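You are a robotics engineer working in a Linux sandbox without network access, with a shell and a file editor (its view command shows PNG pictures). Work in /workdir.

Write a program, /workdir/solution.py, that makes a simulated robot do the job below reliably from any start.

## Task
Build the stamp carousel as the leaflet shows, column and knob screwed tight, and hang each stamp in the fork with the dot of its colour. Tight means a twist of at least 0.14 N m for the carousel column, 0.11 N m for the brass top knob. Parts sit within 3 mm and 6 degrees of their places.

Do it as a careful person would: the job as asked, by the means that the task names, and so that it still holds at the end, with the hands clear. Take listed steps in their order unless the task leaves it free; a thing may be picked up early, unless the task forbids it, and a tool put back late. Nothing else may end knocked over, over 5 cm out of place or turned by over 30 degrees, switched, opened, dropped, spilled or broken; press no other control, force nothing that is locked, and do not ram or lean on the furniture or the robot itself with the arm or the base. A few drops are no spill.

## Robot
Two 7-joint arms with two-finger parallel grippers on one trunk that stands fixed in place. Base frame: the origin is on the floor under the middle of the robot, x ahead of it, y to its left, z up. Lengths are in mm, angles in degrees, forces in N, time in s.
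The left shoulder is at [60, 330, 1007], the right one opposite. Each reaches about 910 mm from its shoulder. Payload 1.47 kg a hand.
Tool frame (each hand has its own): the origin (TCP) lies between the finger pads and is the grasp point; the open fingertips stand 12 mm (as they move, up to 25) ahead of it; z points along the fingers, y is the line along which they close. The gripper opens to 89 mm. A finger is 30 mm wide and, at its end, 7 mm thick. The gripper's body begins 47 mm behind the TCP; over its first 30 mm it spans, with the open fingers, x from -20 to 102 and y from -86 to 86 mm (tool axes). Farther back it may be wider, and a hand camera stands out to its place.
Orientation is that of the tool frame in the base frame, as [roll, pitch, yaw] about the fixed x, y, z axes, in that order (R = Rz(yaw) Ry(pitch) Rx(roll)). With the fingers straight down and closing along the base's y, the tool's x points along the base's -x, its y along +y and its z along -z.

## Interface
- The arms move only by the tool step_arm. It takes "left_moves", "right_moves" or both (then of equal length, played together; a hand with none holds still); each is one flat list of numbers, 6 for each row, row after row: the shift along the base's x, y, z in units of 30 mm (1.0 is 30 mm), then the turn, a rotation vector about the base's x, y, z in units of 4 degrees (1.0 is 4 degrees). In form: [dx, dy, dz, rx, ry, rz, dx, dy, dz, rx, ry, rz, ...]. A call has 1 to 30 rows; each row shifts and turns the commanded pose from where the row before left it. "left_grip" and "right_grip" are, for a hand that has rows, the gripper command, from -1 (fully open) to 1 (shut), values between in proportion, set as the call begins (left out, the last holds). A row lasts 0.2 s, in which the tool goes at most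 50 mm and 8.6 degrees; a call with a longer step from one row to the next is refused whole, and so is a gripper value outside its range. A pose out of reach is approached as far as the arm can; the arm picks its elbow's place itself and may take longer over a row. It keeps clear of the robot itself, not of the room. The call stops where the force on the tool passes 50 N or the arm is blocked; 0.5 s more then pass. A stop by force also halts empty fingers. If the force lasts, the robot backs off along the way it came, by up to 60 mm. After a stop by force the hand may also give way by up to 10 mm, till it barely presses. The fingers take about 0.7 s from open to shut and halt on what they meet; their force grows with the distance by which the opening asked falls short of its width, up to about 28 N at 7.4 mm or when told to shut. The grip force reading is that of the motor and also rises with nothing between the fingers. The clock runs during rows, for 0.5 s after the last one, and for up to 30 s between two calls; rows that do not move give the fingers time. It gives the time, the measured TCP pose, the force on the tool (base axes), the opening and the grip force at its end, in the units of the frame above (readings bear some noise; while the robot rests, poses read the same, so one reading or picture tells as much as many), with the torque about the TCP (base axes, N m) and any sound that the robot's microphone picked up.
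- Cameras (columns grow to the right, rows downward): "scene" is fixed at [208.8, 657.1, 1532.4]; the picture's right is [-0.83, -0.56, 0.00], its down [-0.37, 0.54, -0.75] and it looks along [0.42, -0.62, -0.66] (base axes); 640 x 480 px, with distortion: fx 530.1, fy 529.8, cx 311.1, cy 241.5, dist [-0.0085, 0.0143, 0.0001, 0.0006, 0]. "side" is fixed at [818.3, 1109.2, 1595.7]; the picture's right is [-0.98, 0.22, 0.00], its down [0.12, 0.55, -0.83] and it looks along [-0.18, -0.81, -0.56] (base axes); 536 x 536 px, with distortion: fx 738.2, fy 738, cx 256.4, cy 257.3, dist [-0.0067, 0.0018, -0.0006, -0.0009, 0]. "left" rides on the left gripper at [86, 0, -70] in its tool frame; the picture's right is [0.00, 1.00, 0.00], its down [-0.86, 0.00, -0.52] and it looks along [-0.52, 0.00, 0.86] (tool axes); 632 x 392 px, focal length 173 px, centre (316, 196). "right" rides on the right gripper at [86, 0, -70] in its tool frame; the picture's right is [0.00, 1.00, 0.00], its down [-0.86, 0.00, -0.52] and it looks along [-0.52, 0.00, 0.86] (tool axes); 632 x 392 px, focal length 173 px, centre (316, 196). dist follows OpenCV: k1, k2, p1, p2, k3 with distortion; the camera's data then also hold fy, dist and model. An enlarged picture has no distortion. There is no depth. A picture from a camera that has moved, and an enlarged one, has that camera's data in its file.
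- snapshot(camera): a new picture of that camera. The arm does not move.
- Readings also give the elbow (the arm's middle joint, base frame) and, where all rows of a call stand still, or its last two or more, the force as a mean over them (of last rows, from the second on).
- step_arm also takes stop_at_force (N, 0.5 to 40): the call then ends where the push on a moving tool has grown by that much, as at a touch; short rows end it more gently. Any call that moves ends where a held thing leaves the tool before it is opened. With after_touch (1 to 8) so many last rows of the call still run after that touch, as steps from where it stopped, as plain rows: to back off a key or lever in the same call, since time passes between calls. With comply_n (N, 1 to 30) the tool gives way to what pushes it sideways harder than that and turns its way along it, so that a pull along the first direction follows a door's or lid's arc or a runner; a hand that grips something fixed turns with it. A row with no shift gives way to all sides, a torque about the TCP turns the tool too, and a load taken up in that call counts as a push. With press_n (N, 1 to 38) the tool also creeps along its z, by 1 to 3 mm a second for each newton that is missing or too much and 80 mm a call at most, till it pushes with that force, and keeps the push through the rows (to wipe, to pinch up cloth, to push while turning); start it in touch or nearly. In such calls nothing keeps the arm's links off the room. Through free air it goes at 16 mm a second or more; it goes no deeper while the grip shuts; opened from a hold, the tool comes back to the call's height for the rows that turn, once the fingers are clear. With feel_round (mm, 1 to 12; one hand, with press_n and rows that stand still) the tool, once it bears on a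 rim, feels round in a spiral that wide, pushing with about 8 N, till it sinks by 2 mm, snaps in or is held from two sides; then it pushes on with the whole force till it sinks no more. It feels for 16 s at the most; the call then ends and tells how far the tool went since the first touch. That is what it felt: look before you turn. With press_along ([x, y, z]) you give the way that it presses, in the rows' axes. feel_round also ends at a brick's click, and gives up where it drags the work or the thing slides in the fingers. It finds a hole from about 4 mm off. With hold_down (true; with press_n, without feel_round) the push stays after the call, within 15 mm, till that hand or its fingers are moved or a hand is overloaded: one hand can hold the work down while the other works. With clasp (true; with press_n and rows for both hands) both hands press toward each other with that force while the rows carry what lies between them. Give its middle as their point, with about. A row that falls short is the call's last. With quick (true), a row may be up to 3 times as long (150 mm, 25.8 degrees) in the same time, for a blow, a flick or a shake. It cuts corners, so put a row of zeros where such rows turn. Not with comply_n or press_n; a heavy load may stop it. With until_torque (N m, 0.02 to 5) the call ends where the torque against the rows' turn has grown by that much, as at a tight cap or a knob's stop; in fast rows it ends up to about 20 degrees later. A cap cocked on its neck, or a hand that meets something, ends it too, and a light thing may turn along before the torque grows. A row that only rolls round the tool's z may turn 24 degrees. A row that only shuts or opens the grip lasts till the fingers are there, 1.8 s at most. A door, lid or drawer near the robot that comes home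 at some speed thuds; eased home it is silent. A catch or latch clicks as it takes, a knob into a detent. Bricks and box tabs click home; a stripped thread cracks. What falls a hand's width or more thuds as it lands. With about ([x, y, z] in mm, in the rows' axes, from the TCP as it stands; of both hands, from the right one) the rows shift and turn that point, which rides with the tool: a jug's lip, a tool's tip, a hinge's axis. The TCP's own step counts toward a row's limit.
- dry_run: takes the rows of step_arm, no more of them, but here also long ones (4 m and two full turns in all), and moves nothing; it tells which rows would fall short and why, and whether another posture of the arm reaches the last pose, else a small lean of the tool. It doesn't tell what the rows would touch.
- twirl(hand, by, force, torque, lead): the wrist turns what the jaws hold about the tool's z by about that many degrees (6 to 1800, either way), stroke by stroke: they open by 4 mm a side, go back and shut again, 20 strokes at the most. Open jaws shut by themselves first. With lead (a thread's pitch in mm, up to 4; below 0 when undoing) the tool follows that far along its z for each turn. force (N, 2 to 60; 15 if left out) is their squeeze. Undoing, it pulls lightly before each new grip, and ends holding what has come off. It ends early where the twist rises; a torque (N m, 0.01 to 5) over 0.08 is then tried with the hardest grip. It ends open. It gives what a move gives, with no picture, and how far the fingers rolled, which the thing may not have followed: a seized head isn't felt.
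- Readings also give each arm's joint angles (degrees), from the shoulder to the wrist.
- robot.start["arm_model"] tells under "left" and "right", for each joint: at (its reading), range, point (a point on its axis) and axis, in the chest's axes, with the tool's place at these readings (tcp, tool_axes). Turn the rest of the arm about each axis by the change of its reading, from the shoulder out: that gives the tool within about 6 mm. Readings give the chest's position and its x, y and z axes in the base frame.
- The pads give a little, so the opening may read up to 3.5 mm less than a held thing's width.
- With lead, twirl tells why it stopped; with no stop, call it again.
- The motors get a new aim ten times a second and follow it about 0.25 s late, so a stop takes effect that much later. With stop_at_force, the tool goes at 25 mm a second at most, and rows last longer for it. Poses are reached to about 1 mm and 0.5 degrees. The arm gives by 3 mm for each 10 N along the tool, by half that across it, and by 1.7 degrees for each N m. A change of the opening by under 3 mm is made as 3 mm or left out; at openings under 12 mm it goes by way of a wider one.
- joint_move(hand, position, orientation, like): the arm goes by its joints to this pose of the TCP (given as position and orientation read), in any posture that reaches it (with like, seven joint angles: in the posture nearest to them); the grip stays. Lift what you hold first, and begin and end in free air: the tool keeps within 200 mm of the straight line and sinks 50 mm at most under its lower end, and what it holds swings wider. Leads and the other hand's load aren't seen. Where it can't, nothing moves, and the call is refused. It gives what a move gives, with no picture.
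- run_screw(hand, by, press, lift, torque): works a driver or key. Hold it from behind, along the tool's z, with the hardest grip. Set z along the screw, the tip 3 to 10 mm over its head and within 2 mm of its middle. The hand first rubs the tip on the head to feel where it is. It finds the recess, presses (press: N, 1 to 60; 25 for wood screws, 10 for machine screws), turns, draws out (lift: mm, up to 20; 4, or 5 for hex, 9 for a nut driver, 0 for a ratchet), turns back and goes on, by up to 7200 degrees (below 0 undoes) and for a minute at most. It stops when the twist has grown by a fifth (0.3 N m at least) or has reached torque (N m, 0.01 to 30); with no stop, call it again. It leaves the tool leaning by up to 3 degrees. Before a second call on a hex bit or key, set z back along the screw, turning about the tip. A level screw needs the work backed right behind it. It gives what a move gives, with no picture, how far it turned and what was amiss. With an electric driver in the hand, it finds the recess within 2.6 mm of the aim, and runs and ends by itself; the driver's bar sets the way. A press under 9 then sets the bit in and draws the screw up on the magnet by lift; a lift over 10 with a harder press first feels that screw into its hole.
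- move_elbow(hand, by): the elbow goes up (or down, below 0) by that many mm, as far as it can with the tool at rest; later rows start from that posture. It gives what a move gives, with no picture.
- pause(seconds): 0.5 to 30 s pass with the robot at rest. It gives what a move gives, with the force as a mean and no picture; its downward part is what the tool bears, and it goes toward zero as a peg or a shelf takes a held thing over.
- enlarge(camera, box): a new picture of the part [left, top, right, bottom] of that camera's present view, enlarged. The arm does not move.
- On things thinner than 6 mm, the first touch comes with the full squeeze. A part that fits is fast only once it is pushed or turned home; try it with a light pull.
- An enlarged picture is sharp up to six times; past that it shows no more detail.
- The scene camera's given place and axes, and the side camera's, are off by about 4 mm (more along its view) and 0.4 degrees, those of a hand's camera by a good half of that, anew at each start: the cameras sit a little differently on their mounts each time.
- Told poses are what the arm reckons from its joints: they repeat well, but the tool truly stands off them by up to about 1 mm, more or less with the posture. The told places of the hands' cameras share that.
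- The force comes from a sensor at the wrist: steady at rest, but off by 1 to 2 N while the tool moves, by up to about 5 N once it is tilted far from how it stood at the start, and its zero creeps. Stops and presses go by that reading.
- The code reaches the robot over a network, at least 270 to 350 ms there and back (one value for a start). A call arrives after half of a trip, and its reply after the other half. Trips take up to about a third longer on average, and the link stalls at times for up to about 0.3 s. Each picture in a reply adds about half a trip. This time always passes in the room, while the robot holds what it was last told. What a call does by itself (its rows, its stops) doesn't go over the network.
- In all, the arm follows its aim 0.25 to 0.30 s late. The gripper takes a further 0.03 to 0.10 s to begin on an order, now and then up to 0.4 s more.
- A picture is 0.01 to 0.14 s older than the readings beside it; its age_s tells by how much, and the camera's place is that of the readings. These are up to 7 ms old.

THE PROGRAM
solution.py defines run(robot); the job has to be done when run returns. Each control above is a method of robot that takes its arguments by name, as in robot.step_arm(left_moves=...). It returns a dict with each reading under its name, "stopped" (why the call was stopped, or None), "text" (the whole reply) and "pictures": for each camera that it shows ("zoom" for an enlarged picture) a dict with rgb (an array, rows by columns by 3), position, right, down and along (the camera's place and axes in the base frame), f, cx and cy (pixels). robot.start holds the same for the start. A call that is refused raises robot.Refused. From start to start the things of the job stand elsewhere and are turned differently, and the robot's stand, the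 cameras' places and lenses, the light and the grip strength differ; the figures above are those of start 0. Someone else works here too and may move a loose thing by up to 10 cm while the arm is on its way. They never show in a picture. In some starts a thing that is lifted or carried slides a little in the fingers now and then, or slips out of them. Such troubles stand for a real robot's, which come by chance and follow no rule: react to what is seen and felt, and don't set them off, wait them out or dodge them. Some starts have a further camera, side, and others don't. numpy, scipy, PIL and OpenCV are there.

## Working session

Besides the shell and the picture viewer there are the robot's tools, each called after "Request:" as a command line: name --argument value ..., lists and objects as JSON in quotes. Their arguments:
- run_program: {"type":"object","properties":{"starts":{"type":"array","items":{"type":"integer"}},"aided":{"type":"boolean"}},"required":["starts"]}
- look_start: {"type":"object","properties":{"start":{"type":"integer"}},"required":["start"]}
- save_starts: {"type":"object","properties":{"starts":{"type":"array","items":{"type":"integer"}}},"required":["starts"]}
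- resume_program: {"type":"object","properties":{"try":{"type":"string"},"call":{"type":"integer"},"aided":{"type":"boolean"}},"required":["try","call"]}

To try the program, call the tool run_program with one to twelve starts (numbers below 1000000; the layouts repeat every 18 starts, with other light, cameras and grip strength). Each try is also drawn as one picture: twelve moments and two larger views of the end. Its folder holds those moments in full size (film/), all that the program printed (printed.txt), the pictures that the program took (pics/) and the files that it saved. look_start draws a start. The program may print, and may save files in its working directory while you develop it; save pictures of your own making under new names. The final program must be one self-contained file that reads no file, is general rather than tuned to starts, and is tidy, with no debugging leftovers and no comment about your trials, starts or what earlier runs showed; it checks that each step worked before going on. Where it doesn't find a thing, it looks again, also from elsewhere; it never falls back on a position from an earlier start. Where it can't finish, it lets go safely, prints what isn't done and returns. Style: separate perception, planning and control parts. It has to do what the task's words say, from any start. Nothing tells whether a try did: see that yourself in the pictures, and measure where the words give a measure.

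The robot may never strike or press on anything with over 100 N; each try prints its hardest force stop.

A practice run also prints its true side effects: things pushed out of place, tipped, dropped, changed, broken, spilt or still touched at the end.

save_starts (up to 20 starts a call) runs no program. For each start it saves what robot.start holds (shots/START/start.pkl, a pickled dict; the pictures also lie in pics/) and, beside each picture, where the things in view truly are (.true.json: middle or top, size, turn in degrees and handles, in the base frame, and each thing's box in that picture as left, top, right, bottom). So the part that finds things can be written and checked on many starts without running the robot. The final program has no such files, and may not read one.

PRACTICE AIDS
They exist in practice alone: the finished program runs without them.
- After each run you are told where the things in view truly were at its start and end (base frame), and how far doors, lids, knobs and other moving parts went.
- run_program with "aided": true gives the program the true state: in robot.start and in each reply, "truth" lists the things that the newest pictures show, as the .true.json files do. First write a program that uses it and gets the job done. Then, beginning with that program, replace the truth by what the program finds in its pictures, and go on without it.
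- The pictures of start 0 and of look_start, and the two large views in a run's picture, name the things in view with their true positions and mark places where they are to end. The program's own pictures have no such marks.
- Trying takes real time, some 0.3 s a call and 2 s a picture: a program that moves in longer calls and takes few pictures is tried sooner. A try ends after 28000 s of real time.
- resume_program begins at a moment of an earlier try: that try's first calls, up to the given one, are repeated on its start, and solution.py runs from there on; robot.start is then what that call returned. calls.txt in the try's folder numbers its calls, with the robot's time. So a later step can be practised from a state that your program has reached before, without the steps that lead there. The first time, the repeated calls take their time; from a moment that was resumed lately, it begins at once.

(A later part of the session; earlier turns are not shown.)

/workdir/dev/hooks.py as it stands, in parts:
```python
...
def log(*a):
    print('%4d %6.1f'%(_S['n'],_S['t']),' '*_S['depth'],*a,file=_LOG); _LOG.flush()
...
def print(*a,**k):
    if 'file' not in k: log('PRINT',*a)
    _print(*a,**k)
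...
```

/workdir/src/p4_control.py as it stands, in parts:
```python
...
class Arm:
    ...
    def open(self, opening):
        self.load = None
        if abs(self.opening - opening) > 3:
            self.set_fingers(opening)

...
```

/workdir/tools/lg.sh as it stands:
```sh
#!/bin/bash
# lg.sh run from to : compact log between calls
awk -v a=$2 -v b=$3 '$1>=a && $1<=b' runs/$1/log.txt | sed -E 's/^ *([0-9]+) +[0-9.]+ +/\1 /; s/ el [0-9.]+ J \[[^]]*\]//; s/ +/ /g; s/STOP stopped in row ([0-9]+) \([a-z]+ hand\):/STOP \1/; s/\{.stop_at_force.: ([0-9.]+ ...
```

View /workdir/view/a.png

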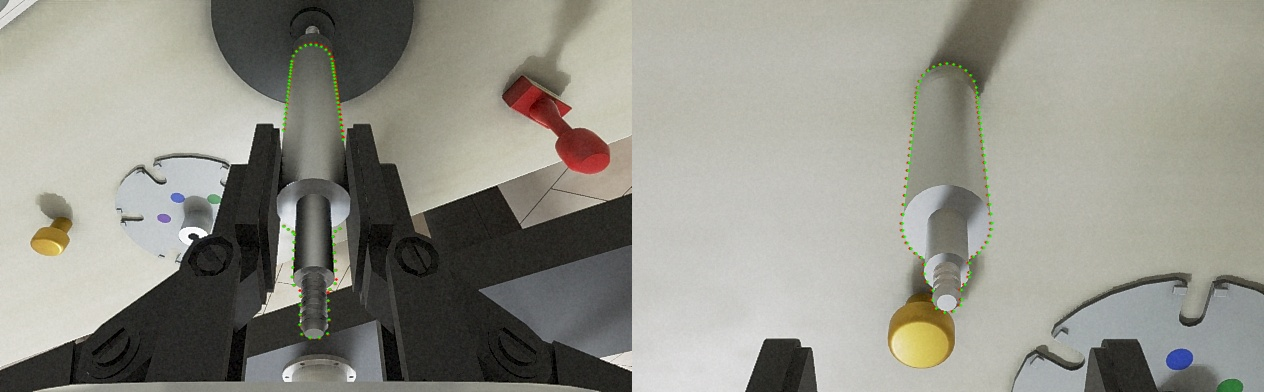

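```bash
cd /workdir && cat > dev/pokes.py <<'E'
import sys,re,glob,numpy as np
np.set_printoptions(precision=1,suppress=True,linewidth=200)
for d in sorted(glob.glob('runs/%s_*'%sys.argv[1]),key=lambda s:int(s.split('start')[1])):
    out=[]; P=None
    for l in open(d+'/log.txt'):
        if '> thread_on' in l: name=l.split()[4]; P=[]; A=[]
        elif P is not None and '> poke' in l: A.append([float(x) for x in re.findall(r'-?[\d.]+',l.split('poke')[1])[:5]])
        elif P is not None and '< poke' in l: P.append([float(x) for x in re.findall(r'-?[\d.]+',l.split('poke')[1])[:3]])
        elif P is not None and ('trouble' in l or "_grip': 0" in l or "_grip': -" in l) and len(P)>1:
            a=np.radians(A[1][3]); R=np.array([[np.cos(a),np.sin(a)],[np.sin(a),-np.cos(a)]]); o=R@(np.array(P[-1][:2])-A[1][:2])
            out.append('%s%s n%d %s'%(name[:3],'FAIL' if 'trouble' in l else '',len(P)-1,o)); P=None
    print(d[5:],' | '.join(out))
E
python3 dev/pokes.py 014; echo; tools/lg.sh 014_start5 300 325 | tail -42
```

```text
014_start0 col n1 [ 0.7 -0.2] | whe n1 [0.3 0.4] | kno n1 [0.5 0.5]
014_start1 col n5 [0.6 0.2] | whe n1 [ 0.4 -0. ]
014_start2 colFAIL n30 [-1.7  1.1] | col n1 [-0.1 -0.1] | whe n1 [0.  0.5] | kno n1 [-0.3  0.4]
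014_start3 colFAIL n30 [ 1.6 -0.4] | colFAIL n30 [-0.2 -2.3] | colFAIL n30 [ 2.2 -2. ] | colFAIL n30 [-1.1  2. ] | colFAIL n30 [-0.2  2.5]
014_start4 
014_start5 colFAIL n30 [-1.7 -0.7] | colFAIL n30 [ 0.5 -2.7] | colFAIL n30 [1.7 1.4]
014_start6 col n1 [0.6 0.6] | whe n1 [ 0.5 -0.2] | kno n1 [-0.1 -0. ]
014_start7 colFAIL n30 [ 1.9 -1.9] | colFAIL n30 [ 2.3 -1.4] | col n29 [-1.9  0.4] | whe n1 [-0.2 -0.2]
014_start8 col n1 [0.  0.4] | whe n1 [ 0.2 -0.2] | kno n1 [0.2 0.3]
014_start9 col n1 [-0.3 -0.1] | whe n1 [0.9 0.1] | kno n4 [0.6 0.1]
014_start10 colFAIL n30 [ 1.9 -0.7] | colFAIL n30 [ 1.7 -0.9] | colFAIL n30 [ 1.2 -0.8] | col n1 [ 0.7 -0.2] | whe n7 [-3.3  0.9] | kno n1 [ 0.2 -0.3]
014_start11 

301 PRINT trouble: the column would not go on
302 . l 6 [621.5 -13.2 964.8 -30.2 4.2] F [ 0.2 -0.8 -0.9] tw 0.008 w 21.6 
302 > set_down [ 532.6 -121.4 800. ] -45.0/0.0
303 . l 16 [ 533.2 -120.7 931.8 -44.8 4. ] F [ 0.3 -0.6 -0.8] tw 0.002 w 21.6 
304 infingers 0.74 before ERR [-2.47 1.14 -0.49] yaw 0.0 tilt 3
304 load column d [ 2.47 -0.23 -0.7 ] rot [0.42 2.29 0.01] end [ 6.18 -0.91 -0.51] w 21.6 ERR [ 0.71 -0.88 -0.1 ] yaw 0.0 tilt 3
305 . l 5 [ 531.1 -119.8 921.1 -45.1 2. ] F [ 0.2 -1. -0.6] tw 0.013 w 21.6 
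306 . l 5 f3.0 [ 531.4 -119.9 910.7 -45.1 2. ] F [ 0.1 -0.8 -0.8] tw 0.012 w 21.6 
307 . l 11 f2.5 [ 531.2 -120.2 906.6 -45.1 2. ] F [ 0.1 -0.8 0.5] tw 0.012 w 21.6 STOP 8 touch
307 > release column
308 . l 1 {'left_grip': 0.011235955056179803} [ 531.2 -120.2 906.6 -45.1 2. ] F [ 0.3 -0.8 0.3] tw 0.012 w 43.9 
309 . l 8 [ 531.2 -119.7 983.2 -45.1 1.7] F [ 0.1 -0.8 0.3] tw 0.012 w 43.9 
309 > fasten column foot
309 > mount column foot 5.50
309 > thread_on column foot 5.50
309 > fetch column 
309 > pick column T(left lean 0 spin 345 [621. -11. 824.] True)
310 . l 6 [ 532.3 -121.7 992.5 -59.9 -0.2] F [ 0.5 -0.9 0.1] tw 0.009 w 43.9 
312 seen column 0.77 [ 532.7 -122.8 800. ] -0.0/0.0 ERR [-0.25 -0.8 0.5 ] yaw 0.0 tilt 0
312 < pick False 
312 > pick column T(left lean 0 spin 300 [621. -11. 824.] True)
313 . l 4 [ 533. -122.4 992.4 -59.8 -0.2] F [ 0.2 -0.9 0.1] tw 0.009 w 43.9 
315 seen column 0.76 [ 532.9 -122.7 800. ] -0.0/0.0 ERR [-0.09 -0.65 0.5 ] yaw 0.0 tilt 0
315 > grip column [ -0. -0. 105.5] 120.0/180.0
316 . l 5 [ 532.8 -123.1 972.5 -60.4 0.3] F [ 0.2 -0.6 0. ] tw 0.010 w 43.9 
317 . l 18 f4.0 [ 532.8 -122.9 905.9 -60.1 0.2] F [ 0.3 -0.9 0.2] tw 0.000 w 43.9 
318 . l 3 [ 532.8 -123. 906.2 -60.1 0.2] F [ 0.2 -0.8 0.1] tw 0.000 w 43.9 
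319 . l 1 {'left_grip': 1.0} [ 532.8 -123. 906.2 -60.1 0.2] F [ 0.3 -0.8 0.4] tw -0.000 w 21.6 
320 . l 6 [ 532.9 -123.2 930.7 -60.1 0.1] F [ 0.2 -0.8 -1.2] tw 0.010 w 10.1 STOP 5 the held thing left the tool
320 PRINT trouble: the column slipped out of the fingers
320 > fasten column foot
320 > mount column foot 5.50
320 > thread_on column foot 5.50
320 > fetch column 
320 > find column
320 > look_round column 130
321 . l 27 [ 400. 499.1 1129.7 25.1 0.2] F [ 0.3 -0.6 -1.4] tw 0.000 w 10.1 
322 . r 16 [ 482.4 -108.1 1109.6 -16.3 14.9] F [ 0.2 0.3 -0.2] tw -0.007 w 88.7 
324 . r 15 [ 508.8 -168.8 1109.4 63.5 14.8] F [-0.4 0.6 0. ] tw -0.011 w 88.7 
325 seen column 0.45 [ 558.1 -179.3 800. ] -0.0/0.0 ERR [ 160.12 -679.3 -198.5 ] yaw 0.0 tilt 0
325 < look_round False 
325 > survey 
```

View /workdir/runs/014_start5/film.png

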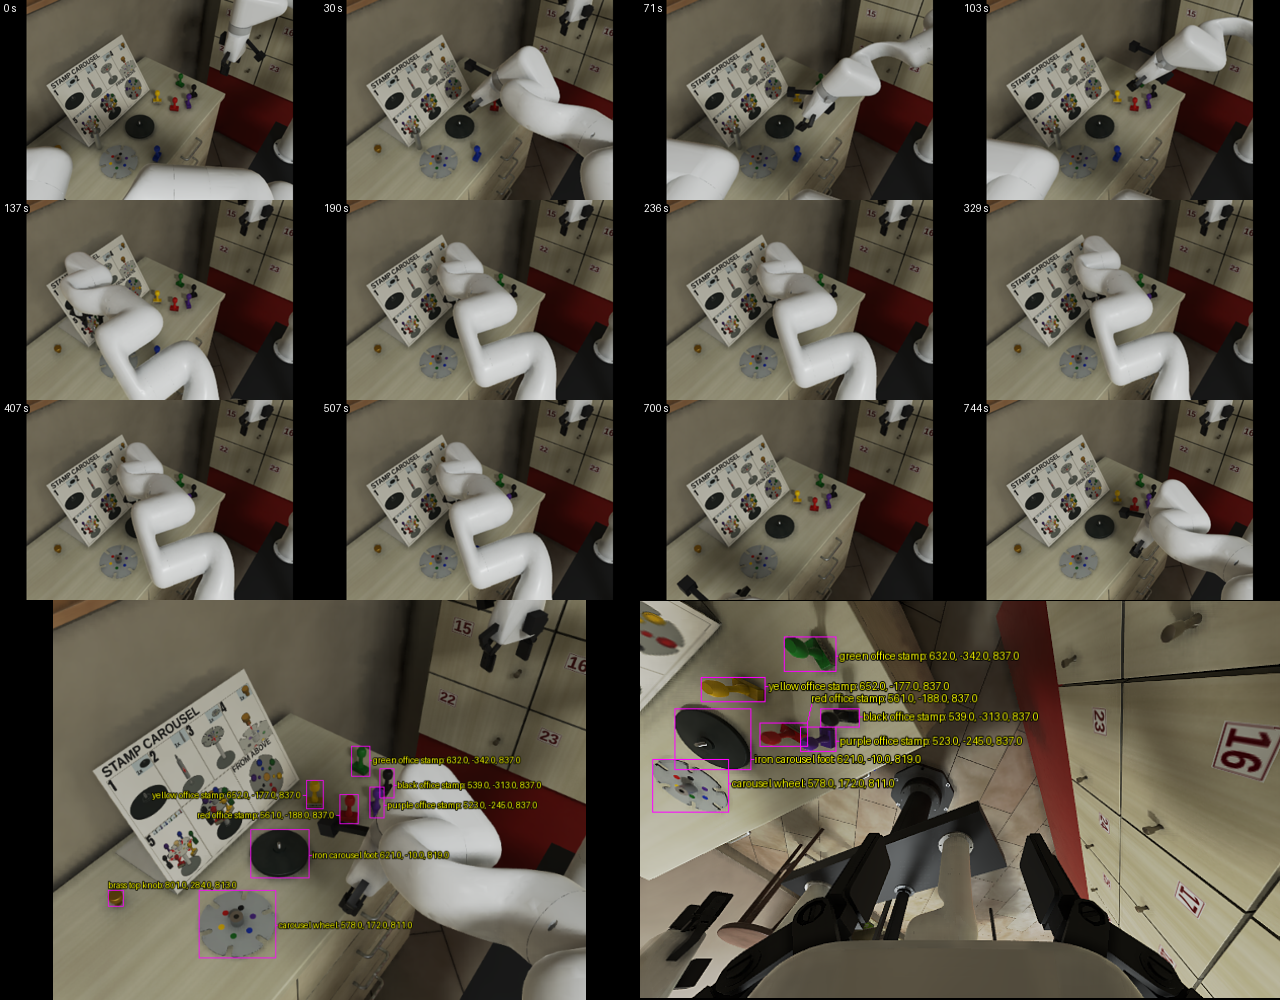

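```bash
cd /workdir && echo S0; grep -A22 "STEP 5" runs/014_start0/log.txt | grep -v " \. " | cut -c1-150; echo S1; n=$(grep "grip on the knob" runs/014_start1/log.txt | awk '{print $1}'); tools/lg.sh 014_start1 $((n-8)) $((n+14)) 140 | grep -v "step\|^[0-9]* > \(fasten\|mount\|thread\|fetch\)"; echo S2; grep "seen wheel\|pick wheel\|MOVED" runs/014_start2/log.txt | head -14| cut -c1-150; echo S4;  grep "calibrate" runs/014_start4/log.txt | head -3; tools/lg.sh 014_start4 12 27
```

```text
S0
 137  559.6  === STEP 5 call 137
 137  559.6  > hang red stamp
 137  559.6   > slide_in red stamp
 137  559.6    > fetch red stamp 
 137  559.6     > read_label red stamp
 140  569.8      seen red stamp 0.83 [ 589.9 -124.6  800. ] -66.5/0.0 ERR [0.93 0.4  0.  ] yaw 1.5 tilt 0
 140  569.8     > pick red stamp T(left lean 10 spin 105 [691. 147. 879.] True)
 144  583.1      MOVED? ['yellow stamp']
 145  583.1      seen red stamp 0.70 [ 591.2 -124.6  800. ] 112.2/0.0 ERR [2.24 0.43 0.  ] yaw -179.8 tilt 0
 145  583.1      > find yellow stamp
 145  583.1       > look_round yellow stamp 130
 150  595.8        seen yellow stamp 0.77 [523.1  44.8 800. ] 61.1/0.0 ERR [ 2.09 -0.18  0.  ] yaw 0.1 tilt 0
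 150  595.8       < look_round True 
 150  595.8     < pick False 
 150  595.8     > read_label red stamp
S1
133 . l 4 [486.5 264.6 880.4 89.9 0.1] F [-0.1 0.6 0. ] tw -0.010 w 47.5 
135 seen knob 0.83 [485.8 264.3 800. ] -0.0/0.0 ERR [-0.19 0.31 0.3 ] yaw 0.0 tilt 0
135 > grip knob [ 0. 0. 30.5] -90.0/180.0
136 . l 5 [486.1 264.5 859.9 89.9 0.1] F [-0.1 0.6 -0.1] tw -0.010 w 47.5 
137 . l 9 f4.0 [486. 264.5 830.3 89.9 0.1] F [0. 0.6 0.1] tw 0.000 w 47.5 
138 . l 3 [486. 264.5 830.4 89.9 0.1] F [-0.1 0.6 0.1] tw 0.000 w 47.5 
139 . l 1 {'left_grip': 1.0} [486. 264.5 830.4 89.9 0.1] F [-0.1 0.6 0.1] tw 0.000 w 0.0 
140 . l 1 {'left_grip': -0.12359550561797761} [486. 264.5 830.4 89.9 0.1] F [-0.1 0.6 0. ] tw 0.000 w 49.6 
141 . l 6 [485.7 264.5 879.7 89.9 0.1] F [0.1 0.6 0.1] tw -0.010 w 49.6 
141 PRINT trouble: the grip on the knob failed
141 > find knob
141 > look_round knob 130
142 . l 1 {'left_grip': -1.0} [485.7 264.5 879.6 89.9 0.1] F [-0.1 0.7 0.1] tw 0.000 w 88.8 
143 . l 29 [ 450.6 303.9 1053.2 -48.6 15.1] F [-0.3 0.4 0. ] tw -0.004 w 88.8 
145 . l 15 [ 440.2 236.6 1053. 31.3 14.8] F [-0.1 0.6 0.3] tw 0.002 w 88.3 
146 seen knob 0.34 [497.4 357.5 800. ] -0.0/0.0 ERR [-0.62 -0.52 -0.7 ] yaw 0.0 tilt 90
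146 < look_round False 
146 > survey 
147 . l 11 [ 449.6 329.3 1119.6 0.2 35.2] F [-0.2 0.5 0. ] tw 0.004 w 88.3 
149 . l 12 [ 469.6 59.6 1119.7 0.2 35.2] F [-0.2 0.5 0. ] tw 0.006 w 88.3 
151 . l 17 [ 400.1 499.9 1129.9 25. 0. ] F [0. 0.2 0. ] tw -0.010 w 88.3 
152 . r 17 [ 469.8 -59.4 1120.1 0.2 35.1] F [ 0.3 -0.1 0.3] tw -0.016 w 88.8 
154 . r 12 [ 450.4 -329.7 1119.9 0.2 35.1] F [ 0.4 0.2 -0.2] tw -0.015 w 88.8 
155 seen knob 0.44 [495.7 354.3 800. ] -0.0/0.0 ERR [-2.3 -3.73 -0.7 ] yaw 0.0 tilt 90
155 > look_round knob 30
S2
  50  111.5   seen wheel 0.91 [643.8  46.6 800. ] 53.1/0.0 ERR [-1.18  0.55 -0.5 ] yaw 0.1 tilt 0
  71  173.7       MOVED? ['wheel']
  77  183.5         seen wheel 0.96 [644.1  47.2 800. ] 52.9/0.0 ERR [-0.92  1.19 -0.5 ] yaw -0.1 tilt 0
 192  505.8      > pick wheel T(right lean 0 spin 15 [ 675. -134.  930.] True)
 195  511.8       MOVED? ['wheel']
 196  511.8       seen wheel 0.18 [637.  50. 800.] 7.0/0.0 ERR [-8.01  3.98 -0.5 ] yaw 14.0 tilt 0
 201  523.4         seen wheel 0.96 [644.1  46.9 800. ] 52.8/0.0 ERR [-0.9   0.88 -0.5 ] yaw -0.2 tilt 0
 201  523.4      > pick wheel T(right lean 0 spin 15 [ 675. -134.  930.] True)
 204  528.6       MOVED? ['wheel']
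 205  528.6       seen wheel 0.00  
 210  540.1         seen wheel 0.96 [644.1  46.9 800. ] 53.0/0.0 ERR [-0.89  0.89 -0.5 ] yaw -0.0 tilt 0
 210  540.1      > pick wheel T(right lean 0 spin 15 [ 675. -134.  930.] True)
 213  545.3       MOVED? ['wheel']
 214  545.3       seen wheel 0.00  
S4
  13   33.2   > calibrate left
  43   99.9   > calibrate left
  70  163.6   > calibrate left
12 . l 12 [ 469.1 60. 1120.3 -0.1 34.9] F [ 1.1 0.1 -1.4] tw -0.003 w 88.7 
13 > calibrate left
14 . l 14 [ 516.9 312.5 1003.3 -45.3 29.8] F [ 0.7 0.1 -1. ] tw 0.020 w 88.7 
16 . l 14 [ 338.1 30.5 1025.4 4.4 30.1] F [ 0.7 0.2 -1.2] tw 0.002 w 88.7 
18 . l 24 [ 555.7 208.4 1008.6 -130.4 0. ] F [-0.1 -0.1 0. ] tw 0.010 w 88.7 
20 . l 12 [505.5 224.3 973.3 -80.3 0.1] F [-0.1 -0.1 0. ] tw 0.010 w 88.7 
22 . l 13 [566.7 141.6 970.5 -20.5 0. ] F [-0.2 0.2 -0.1] tw 0.000 w 88.7 
24 . l 13 [561.9 199. 981.1 39.5 0.1] F [ 0.1 -0.2 0. ] tw 0.010 w 88.7 
26 . l 12 [ 515.2 99.3 1008.4 89.5 0.1] F [0.2 0.2 0.1] tw 0.010 w 88.7 
27 PRINT trouble: the left camera's views of the foot don't agree
27 > get_ready
```

```bash
cd /workdir && for s in 6 8; do echo S$s; n=$(grep -m1 "met something" runs/014_start$s/log.txt | awk '{print $1}'); tools/lg.sh 014_start$s $((n-15)) $((n+7)) 160 | grep -v "^[0-9]* [<>] \(fasten\|mount\|thread\|fetch\|grip\)"; done; echo S7;  n=$(grep -m1 "did not get" runs/014_start7/log.txt | awk '{print $1}'); awk -v a=$((n-2)) -v b=$((n+1)) '$1>=a && $1<=b' runs/014_start7/log.txt | cut -c1-190; echo S11; tools/lg.sh 014_start11 59 66
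```

```text
S6
169 . l 1 {'left_grip': -0.03370786516853941} [ 625.7 25.4 1022. -10.7 0.1] F [0.3 0.2 0.1] tw 0.010 w 46.2 
170 . l 13 [ 602.1 -166.6 929.2 -43.6 10. ] F [ 0.1 -0.5 0.5] tw 0.025 w 46.2 
172 seen red stamp 0.65 [ 605.1 -168.2 800. ] -104.0/0.0 ERR [ 0.09 -0.21 0. ] yaw 0.0 tilt 0
173 . l 5 [ 603.7 -167.2 909.2 -44.1 10. ] F [ 0.1 -0.1 0.6] tw 0.027 w 46.2 
174 . l 8 f4.0 [ 603.9 -167.2 884.2 -44.1 10. ] F [ 0.4 -0.1 0.8] tw 0.023 w 46.2 
175 . l 3 [ 603.9 -167.1 884.1 -44.1 10. ] F [0.5 0. 0.7] tw 0.020 w 46.2 
176 . l 1 {'left_grip': 1.0} [ 603.9 -167.1 884.1 -44.1 10. ] F [ 0.3 -0.2 0.9] tw 0.023 w 23.5 
177 . l 6 [ 603.8 -167.2 908.9 -44.1 10. ] F [ 0.4 -0.3 0.2] tw 0.026 w 23.5 
177 < pick True 
177 > measure_carousel wheel [ 611.6 81.3 963.1 -105.5 10. ] (0)
178 . l 21 [ 649.3 112.2 1065.6 -105.7 9.9] F [0.6 0. 0.2] tw 0.016 w 23.5 
179 near wheel 0.90 d [-0.62 0.38 0. ] ERR [-0.24 -0.63 0.5 ] yaw -0.4 tilt 0
179 < measure_carousel None [624.8 25.4 930. ] 44.6/0.0 ERR [-0.24 -0.63 0.5 ] yaw -0.4 tilt 0
180 . l 9 [ 600.2 124.2 973.8 -105.6 10. ] F [ 0.3 -0.4 0.5] tw 0.020 w 23.5 
181 infingers 0.62 before ERR [ 0.31 -0.22 -0.09] yaw -0.6 tilt 0
181 load red stamp d [-8.47 0.46 8.29] rot [-0.38 -0.41 -0.92] end [-8.9 1.05 8.21] w 23.5 ERR [ 1. 6.64 -9.93] yaw 0.4 tilt 0
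182 . l 5 [ 599.1 117.6 982.9 -106.4 10.5] F [ 0.5 -0.5 0.3] tw 0.023 w 23.5 
183 . l 19 f2.5 [ 609.5 78.6 982.7 -106.4 10.5] F [ 0.4 -0.1 0.2] tw 0.029 w 23.5 STOP 19 touch
184 . l 9 [ 599.3 117.5 982.7 -106.4 10.5] F [ 0.3 -0.1 0.5] tw 0.023 w 23.5 
184 PRINT trouble: the red stamp met something on its way into the fork
185 . l 6 [ 599.5 117.7 1002.9 -106.4 10.5] F [-0.1 -0.5 0.4] tw 0.029 w 23.5 
185 > set_down [ 594.4 -129.5 800. ] -105.0/0.0
186 . l 21 [ 598.4 -132.5 918.4 -46.1 10.4] F [0.4 0. 0.1] tw 0.030 w 23.5 
187 infingers 0.64 before ERR [ -3.78 3.72 -10.1 ] yaw 0.7 tilt 2
187 load red stamp d [-0.17 -0.19 -0.04] rot [ 1.24 0.03 -5.69] end [-0.06 -0.41 -0.02] w 23.5 ERR [ -3.7 3.75 -10.36] yaw 6.6 tilt 2
188 . l 5 [ 597.9 -133. 908.4 -51.7 10.4] F [ 0.3 -0.3 0.4] tw 0.027 w 23.5 
189 . l 5 f3.0 [ 597.9 -133.1 897.8 -51.7 10.4] F [ 0.4 -0.5 0.6] tw 0.028 w 23.5 
190 . l 11 f2.5 [ 597.6 -133.3 888.2 -51.7 10.4] F [ 1. -0.1 0.5] tw 0.028 w 23.5 
190 PRINT trouble: the table was not felt where it should be
191 . l 6 [ 597.9 -133.1 909. -51.7 10.5] F [ 0.4 -0.4 0.2] tw 0.046 w 23.5 
191 > set_down [ 594.4 -129.5 800. ] -105.0/0.0
S8
167 . l 1 {'left_grip': -0.03370786516853941} [ 524.2 92.4 1022. -9.2 0. ] F [0.8 0.6 0. ] tw 0.000 w 46.2 
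168 . l 15 [486.5 -78.6 927.2 -70. -0.2] F [0.7 0.6 0.1] tw 0.000 w 46.2 
170 seen red stamp 0.72 [487.1 -77.8 800. ] 169.5/0.0 ERR [ 1.08 -0.82 0. ] yaw -0.5 tilt 0
171 . l 5 [487. -77.9 907. -70.5 -0.1] F [0.4 0.2 0. ] tw -0.010 w 46.2 
172 . l 8 f4.0 [486.6 -77.7 882. -70.5 -0.1] F [0.6 0.7 0.1] tw -0.010 w 46.2 
173 . l 3 [486.6 -77.7 882.1 -70.5 -0.1] F [ 0.5 0.5 -0.1] tw -0.010 w 46.2 
174 . l 1 {'left_grip': 1.0} [486.6 -77.7 882.1 -70.5 -0.1] F [ 0.5 0.4 -0.3] tw -0.010 w 23.7 
175 . l 6 [486.9 -77.6 907. -70.5 -0.1] F [ 0.5 0.4 -0.6] tw -0.010 w 23.7 
175 < pick True 
175 > measure_carousel wheel [538.9 147.5 961.1 -75. -0.1] (0)
176 . l 20 [ 500. 184.1 1042.7 -75.3 0.1] F [ 0.6 0.4 -0.3] tw -0.010 w 23.7 
177 near wheel 0.90 d [ 0.23 -0.22 0. ] ERR [0.51 0.38 0.5 ] yaw -0.0 tilt 0
177 < measure_carousel None [524.5 92.4 930. ] 135.0/0.0 ERR [0.51 0.38 0.5 ] yaw -0.0 tilt 0
178 . l 8 [549.6 189.5 971.4 -75.3 0.1] F [ 0.5 0.7 -0.2] tw -0.010 w 23.7 
179 infingers 0.70 before ERR [ 1.4 -0.51 -0.38] yaw -0.3 tilt 1
179 load red stamp d [-8.09 0.31 8.88] rot [-0.34 2.28 0.16] end [-5.58 0.68 8.82] w 23.7 ERR [-1.52 5.77 -9.56] yaw -0.5 tilt 1
180 . l 5 [553.1 180.7 979.8 -74.9 -2.4] F [0.6 0.4 0.1] tw -0.006 w 23.7 
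181 . l 19 f2.5 [548.8 162.3 979.6 -74.8 -2.6] F [ 0.6 0.1 -0.4] tw -0.007 w 23.7 STOP 11 touch
182 . l 6 [553.5 180. 979.4 -74.7 -2.6] F [ 0.4 0.5 -0.6] tw -0.007 w 23.7 
182 PRINT trouble: the red stamp met something on its way into the fork
183 . l 6 [ 553.5 180.1 1000.1 -74.8 -2.6] F [ 0.2 0.3 -0.3] tw -0.009 w 23.7 
183 > set_down [530.6 -60.5 800. ] -165.0/0.0
184 . l 24 [537.2 -66.4 916. -44.9 -2.3] F [ 0.8 0.3 -0.4] tw -0.016 w 23.7 
185 infingers 0.65 before ERR [-3.3 2.63 -9.19] yaw 0.8 tilt 7
185 load red stamp d [-1.06 -0.13 -0.48] rot [-0.25 -2.22 -2.78] end [-3.48 0.08 -0.43] w 23.7 ERR [-4.75 4.06 -9.1 ] yaw 3.7 tilt 7
186 . l 5 [537.4 -66.8 905.9 -47.3 -0.1] F [ 0.7 0.3 -0.4] tw -0.010 w 23.7 
187 . l 5 f3.0 [536.7 -66.9 894.5 -47.8 -0.1] F [ 0.3 0.6 -0.1] tw -0.010 w 23.7 
188 . l 11 f2.5 [537.1 -66.8 885.3 -47.8 -0.1] F [ 0.6 0.4 -0.2] tw -0.010 w 23.7 
188 PRINT trouble: the table was not felt where it should be
189 . l 6 [536.8 -66.7 905.2 -47.8 0. ] F [ 0.4 0.3 -0.3] tw -0.010 w 23.7 
189 > set_down [530.6 -60.5 800. ] -150.0/0.0
S7
 340  797.1    . l step_ 1 {'left_grip': -0.0786516853932584} [504.  159.6 960.6 -59.8  -0.3] F [ 0.4 -0.2 -0.3] tw 0.000 w 47.6 el 1297.9 J [ 138. -115.   -4.   63.  -36.] 
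 341  799.2   . l step_ 6  [503.9 159.2 994.  -59.8  -0.3] F [ 0.5 -0.1 -0.6] tw 0.000 w 47.6 el 1300.0 J [ 136. -114.   -1.   68.  -38.] 
 341  799.2  === STEP 4 call 341
 341  799.2  > fasten knob wheel
 341  799.2   > mount knob wheel 6.00
 341  799.2    > thread_on knob wheel 6.00
 341  799.2     > fetch knob 
 341  799.2      > pick knob T(left lean 0 spin 315 [504. 158. 952.] True)
 342  801.8       . l step_ 13  [619.2  10.4 991.  -46.1   0.1] F [ 0.5  0.  -0.6] tw -0.000 w 47.6 el 1135.2 J [175. -92. -67. 102.   9.] 
 342  801.8  PRINT trouble: the left hand did not get there (None)
 342  801.8  > fasten knob wheel
 342  801.8   > mount knob wheel 6.00
 342  801.8    > thread_on knob wheel 6.00
 342  801.8     > fetch knob 
 342  801.8      > pick knob T(left lean 0 spin 315 [504. 158. 952.] True)
 343  804.2       . l step_ 7  [627.4  -2.3 880.  -45.2   0. ] F [ 0.6 -0.1 -0.6] tw -0.010 w 47.6 el 1093.2 J [173. -97. -71.  91.  13.] 
S11
59 . l 1 {'left_grip': 1.0} [803.9 201.6 908.9 -44.9 30. ] F [-0.4 -0.1 -0.2] tw 0.009 w 22.0 
60 . l 6 [803.6 201.2 933.5 -45. 30. ] F [-0.3 -0.3 -1.6] tw 0.004 w 22.0 
60 < pick True 
60 > set_down [ 479.6 -319.7 800. ] -15.0/0.0
61 . l 30 [ 479. -315.9 971.6 -60.1 30.1] F [ 0. -0.5 -1.5] tw 0.006 w 21.5 
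62 . l 4 [ 478.2 -316.4 933.8 -60.1 30.1] F [-0.2 -0.3 -1.4] tw 0.008 w 21.5 
63 infingers 0.52 before ERR [-0.3 0.1 2.13] yaw 0.0 tilt 0
63 load column d [-3.5 -0.22 4.85] rot [-0.16 -0.02 -0. ] end [-3.53 0.01 4.83] w 21.5 ERR [-0.31 0.47 -3.55] yaw 0.0 tilt 0
64 . l 4 [ 479.2 -317.6 930.3 -60.1 30.1] F [-0.2 -0.2 -1.3] tw -0.004 w 21.5 
65 . l 5 f3.0 [ 478.8 -317.4 919.2 -60.1 30.1] F [-0.4 -0.1 -1.5] tw 0.000 w 21.5 
66 . l 11 f2.5 [ 478.8 -316.9 910.9 -60.1 30.1] F [-0.3 -0.1 -0.4] tw -0.001 w 21.5 
66 PRINT trouble: the table was not felt where it should be
```

```bash
cd /workdir && ls -la . src dev tools && wc -l src/*
```

```text
.:
total 144
drwxr-xr-x 12 agent agent  4096 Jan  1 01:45 .
drwxr-xr-x 22 root  root   4096 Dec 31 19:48 ..
drwxr-xr-x  2 agent agent  4096 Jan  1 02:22 __pycache__
drwxr-xr-x  2 agent agent  4096 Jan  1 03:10 dev
drwxr-xr-x  2 agent agent  4096 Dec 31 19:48 pics
drwxr-xr-x 51 agent agent  4096 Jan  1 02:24 runs
drwxr-xr-x 20 agent agent  4096 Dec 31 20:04 shots
-rw-r--r--  1 agent agent 92904 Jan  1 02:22 solution.py
drwxr-xr-x  2 agent agent  4096 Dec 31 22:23 src
drwxr-xr-x  2 agent agent  4096 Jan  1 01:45 src_v1
drwxr-xr-x  3 agent agent  4096 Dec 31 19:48 start0
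drwxr-xr-x  2 agent agent  4096 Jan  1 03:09 tools
drwxr-xr-x  2 agent agent  4096 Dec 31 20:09 view

dev:
total 124
drwxr-xr-x  2 agent agent 4096 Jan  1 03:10 .
drwxr-xr-x 12 agent agent 4096 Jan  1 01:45 ..
-rw-r--r--  1 agent agent 3744 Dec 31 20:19 base0.py
-rw-r--r--  1 agent agent 1810 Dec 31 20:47 c1.py
-rw-r--r--  1 agent agent 1862 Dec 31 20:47 cal.pkl
-rw-r--r--  1 agent agent 4321 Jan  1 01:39 cal12.pkl
-rw-r--r--  1 agent agent 2126 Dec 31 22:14 col1.py
-rw-r--r--  1 agent agent 2663 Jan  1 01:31 d1.py
-rw-r--r--  1 agent agent 1070 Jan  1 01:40 d2.py
-rw-r--r--  1 agent agent 1688 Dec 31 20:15 e1.py
-rw-r--r--  1 agent agent 1161 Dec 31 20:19 e2.py
-rw-r--r--  1 agent agent 1685 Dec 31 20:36 e3.py
-rw-r--r--  1 agent agent 1189 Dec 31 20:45 e4.py
-rw-r--r--  1 agent agent 3834 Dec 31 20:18 eng0.py
-rw-r--r--  1 agent agent 7380 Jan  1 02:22 hooks.py
-rw-r--r--  1 agent agent 2446 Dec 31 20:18 m1.py
-rw-r--r--  1 agent agent 1910 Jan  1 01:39 off.py
-rw-r--r--  1 agent agent  908 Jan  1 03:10 pokes.py
-rw-r--r--  1 agent agent 3325 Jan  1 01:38 ref.pkl
-rw-r--r--  1 agent agent 1483 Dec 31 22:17 t1.py
-rw-r--r--  1 agent agent  855 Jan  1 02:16 t10.py
-rw-r--r--  1 agent agent 1186 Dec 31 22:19 t2.py
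-rw-r--r--  1 agent agent  486 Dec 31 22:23 t3.py
-rw-r--r--  1 agent agent 3131 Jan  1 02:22 t4.py
-rw-r--r--  1 agent agent  836 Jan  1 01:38 t5.py
-rw-r--r--  1 agent agent 1532 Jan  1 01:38 t6.py
-rw-r--r--  1 agent agent  640 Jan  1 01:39 t7.py
-rw-r--r--  1 agent agent  432 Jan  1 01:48 t8.py
-rw-r--r--  1 agent agent 1223 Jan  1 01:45 t9.py

src:
total 96
drwxr-xr-x  2 agent agent  4096 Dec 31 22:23 .
drwxr-xr-x 12 agent agent  4096 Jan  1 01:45 ..
-rw-r--r--  1 agent agent 11763 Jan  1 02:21 p1_models.py
-rw-r--r--  1 agent agent 23562 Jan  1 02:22 p2_perception.py
-rw-r--r--  1 agent agent 19582 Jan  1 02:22 p3_planning.py
-rw-r--r--  1 agent agent  7356 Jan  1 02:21 p4_control.py
-rw-r--r--  1 agent agent 23236 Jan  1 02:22 p5_job.py

tools:
total 24
drwxr-xr-x  2 agent agent 4096 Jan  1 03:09 .
drwxr-xr-x 12 agent agent 4096 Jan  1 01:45 ..
-rwxr-xr-x  1 agent agent  281 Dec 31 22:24 build.sh
-rw-r--r--  1 agent agent  527 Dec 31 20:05 lay.py
-rwxr-xr-x  1 agent agent  322 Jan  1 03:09 lg.sh
-rw-r--r--  1 agent agent  793 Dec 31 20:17 v.py
  279 src/p1_models.py
  433 src/p2_perception.py
  393 src/p3_planning.py
  156 src/p4_control.py
  490 src/p5_job.py
 1751 total
```

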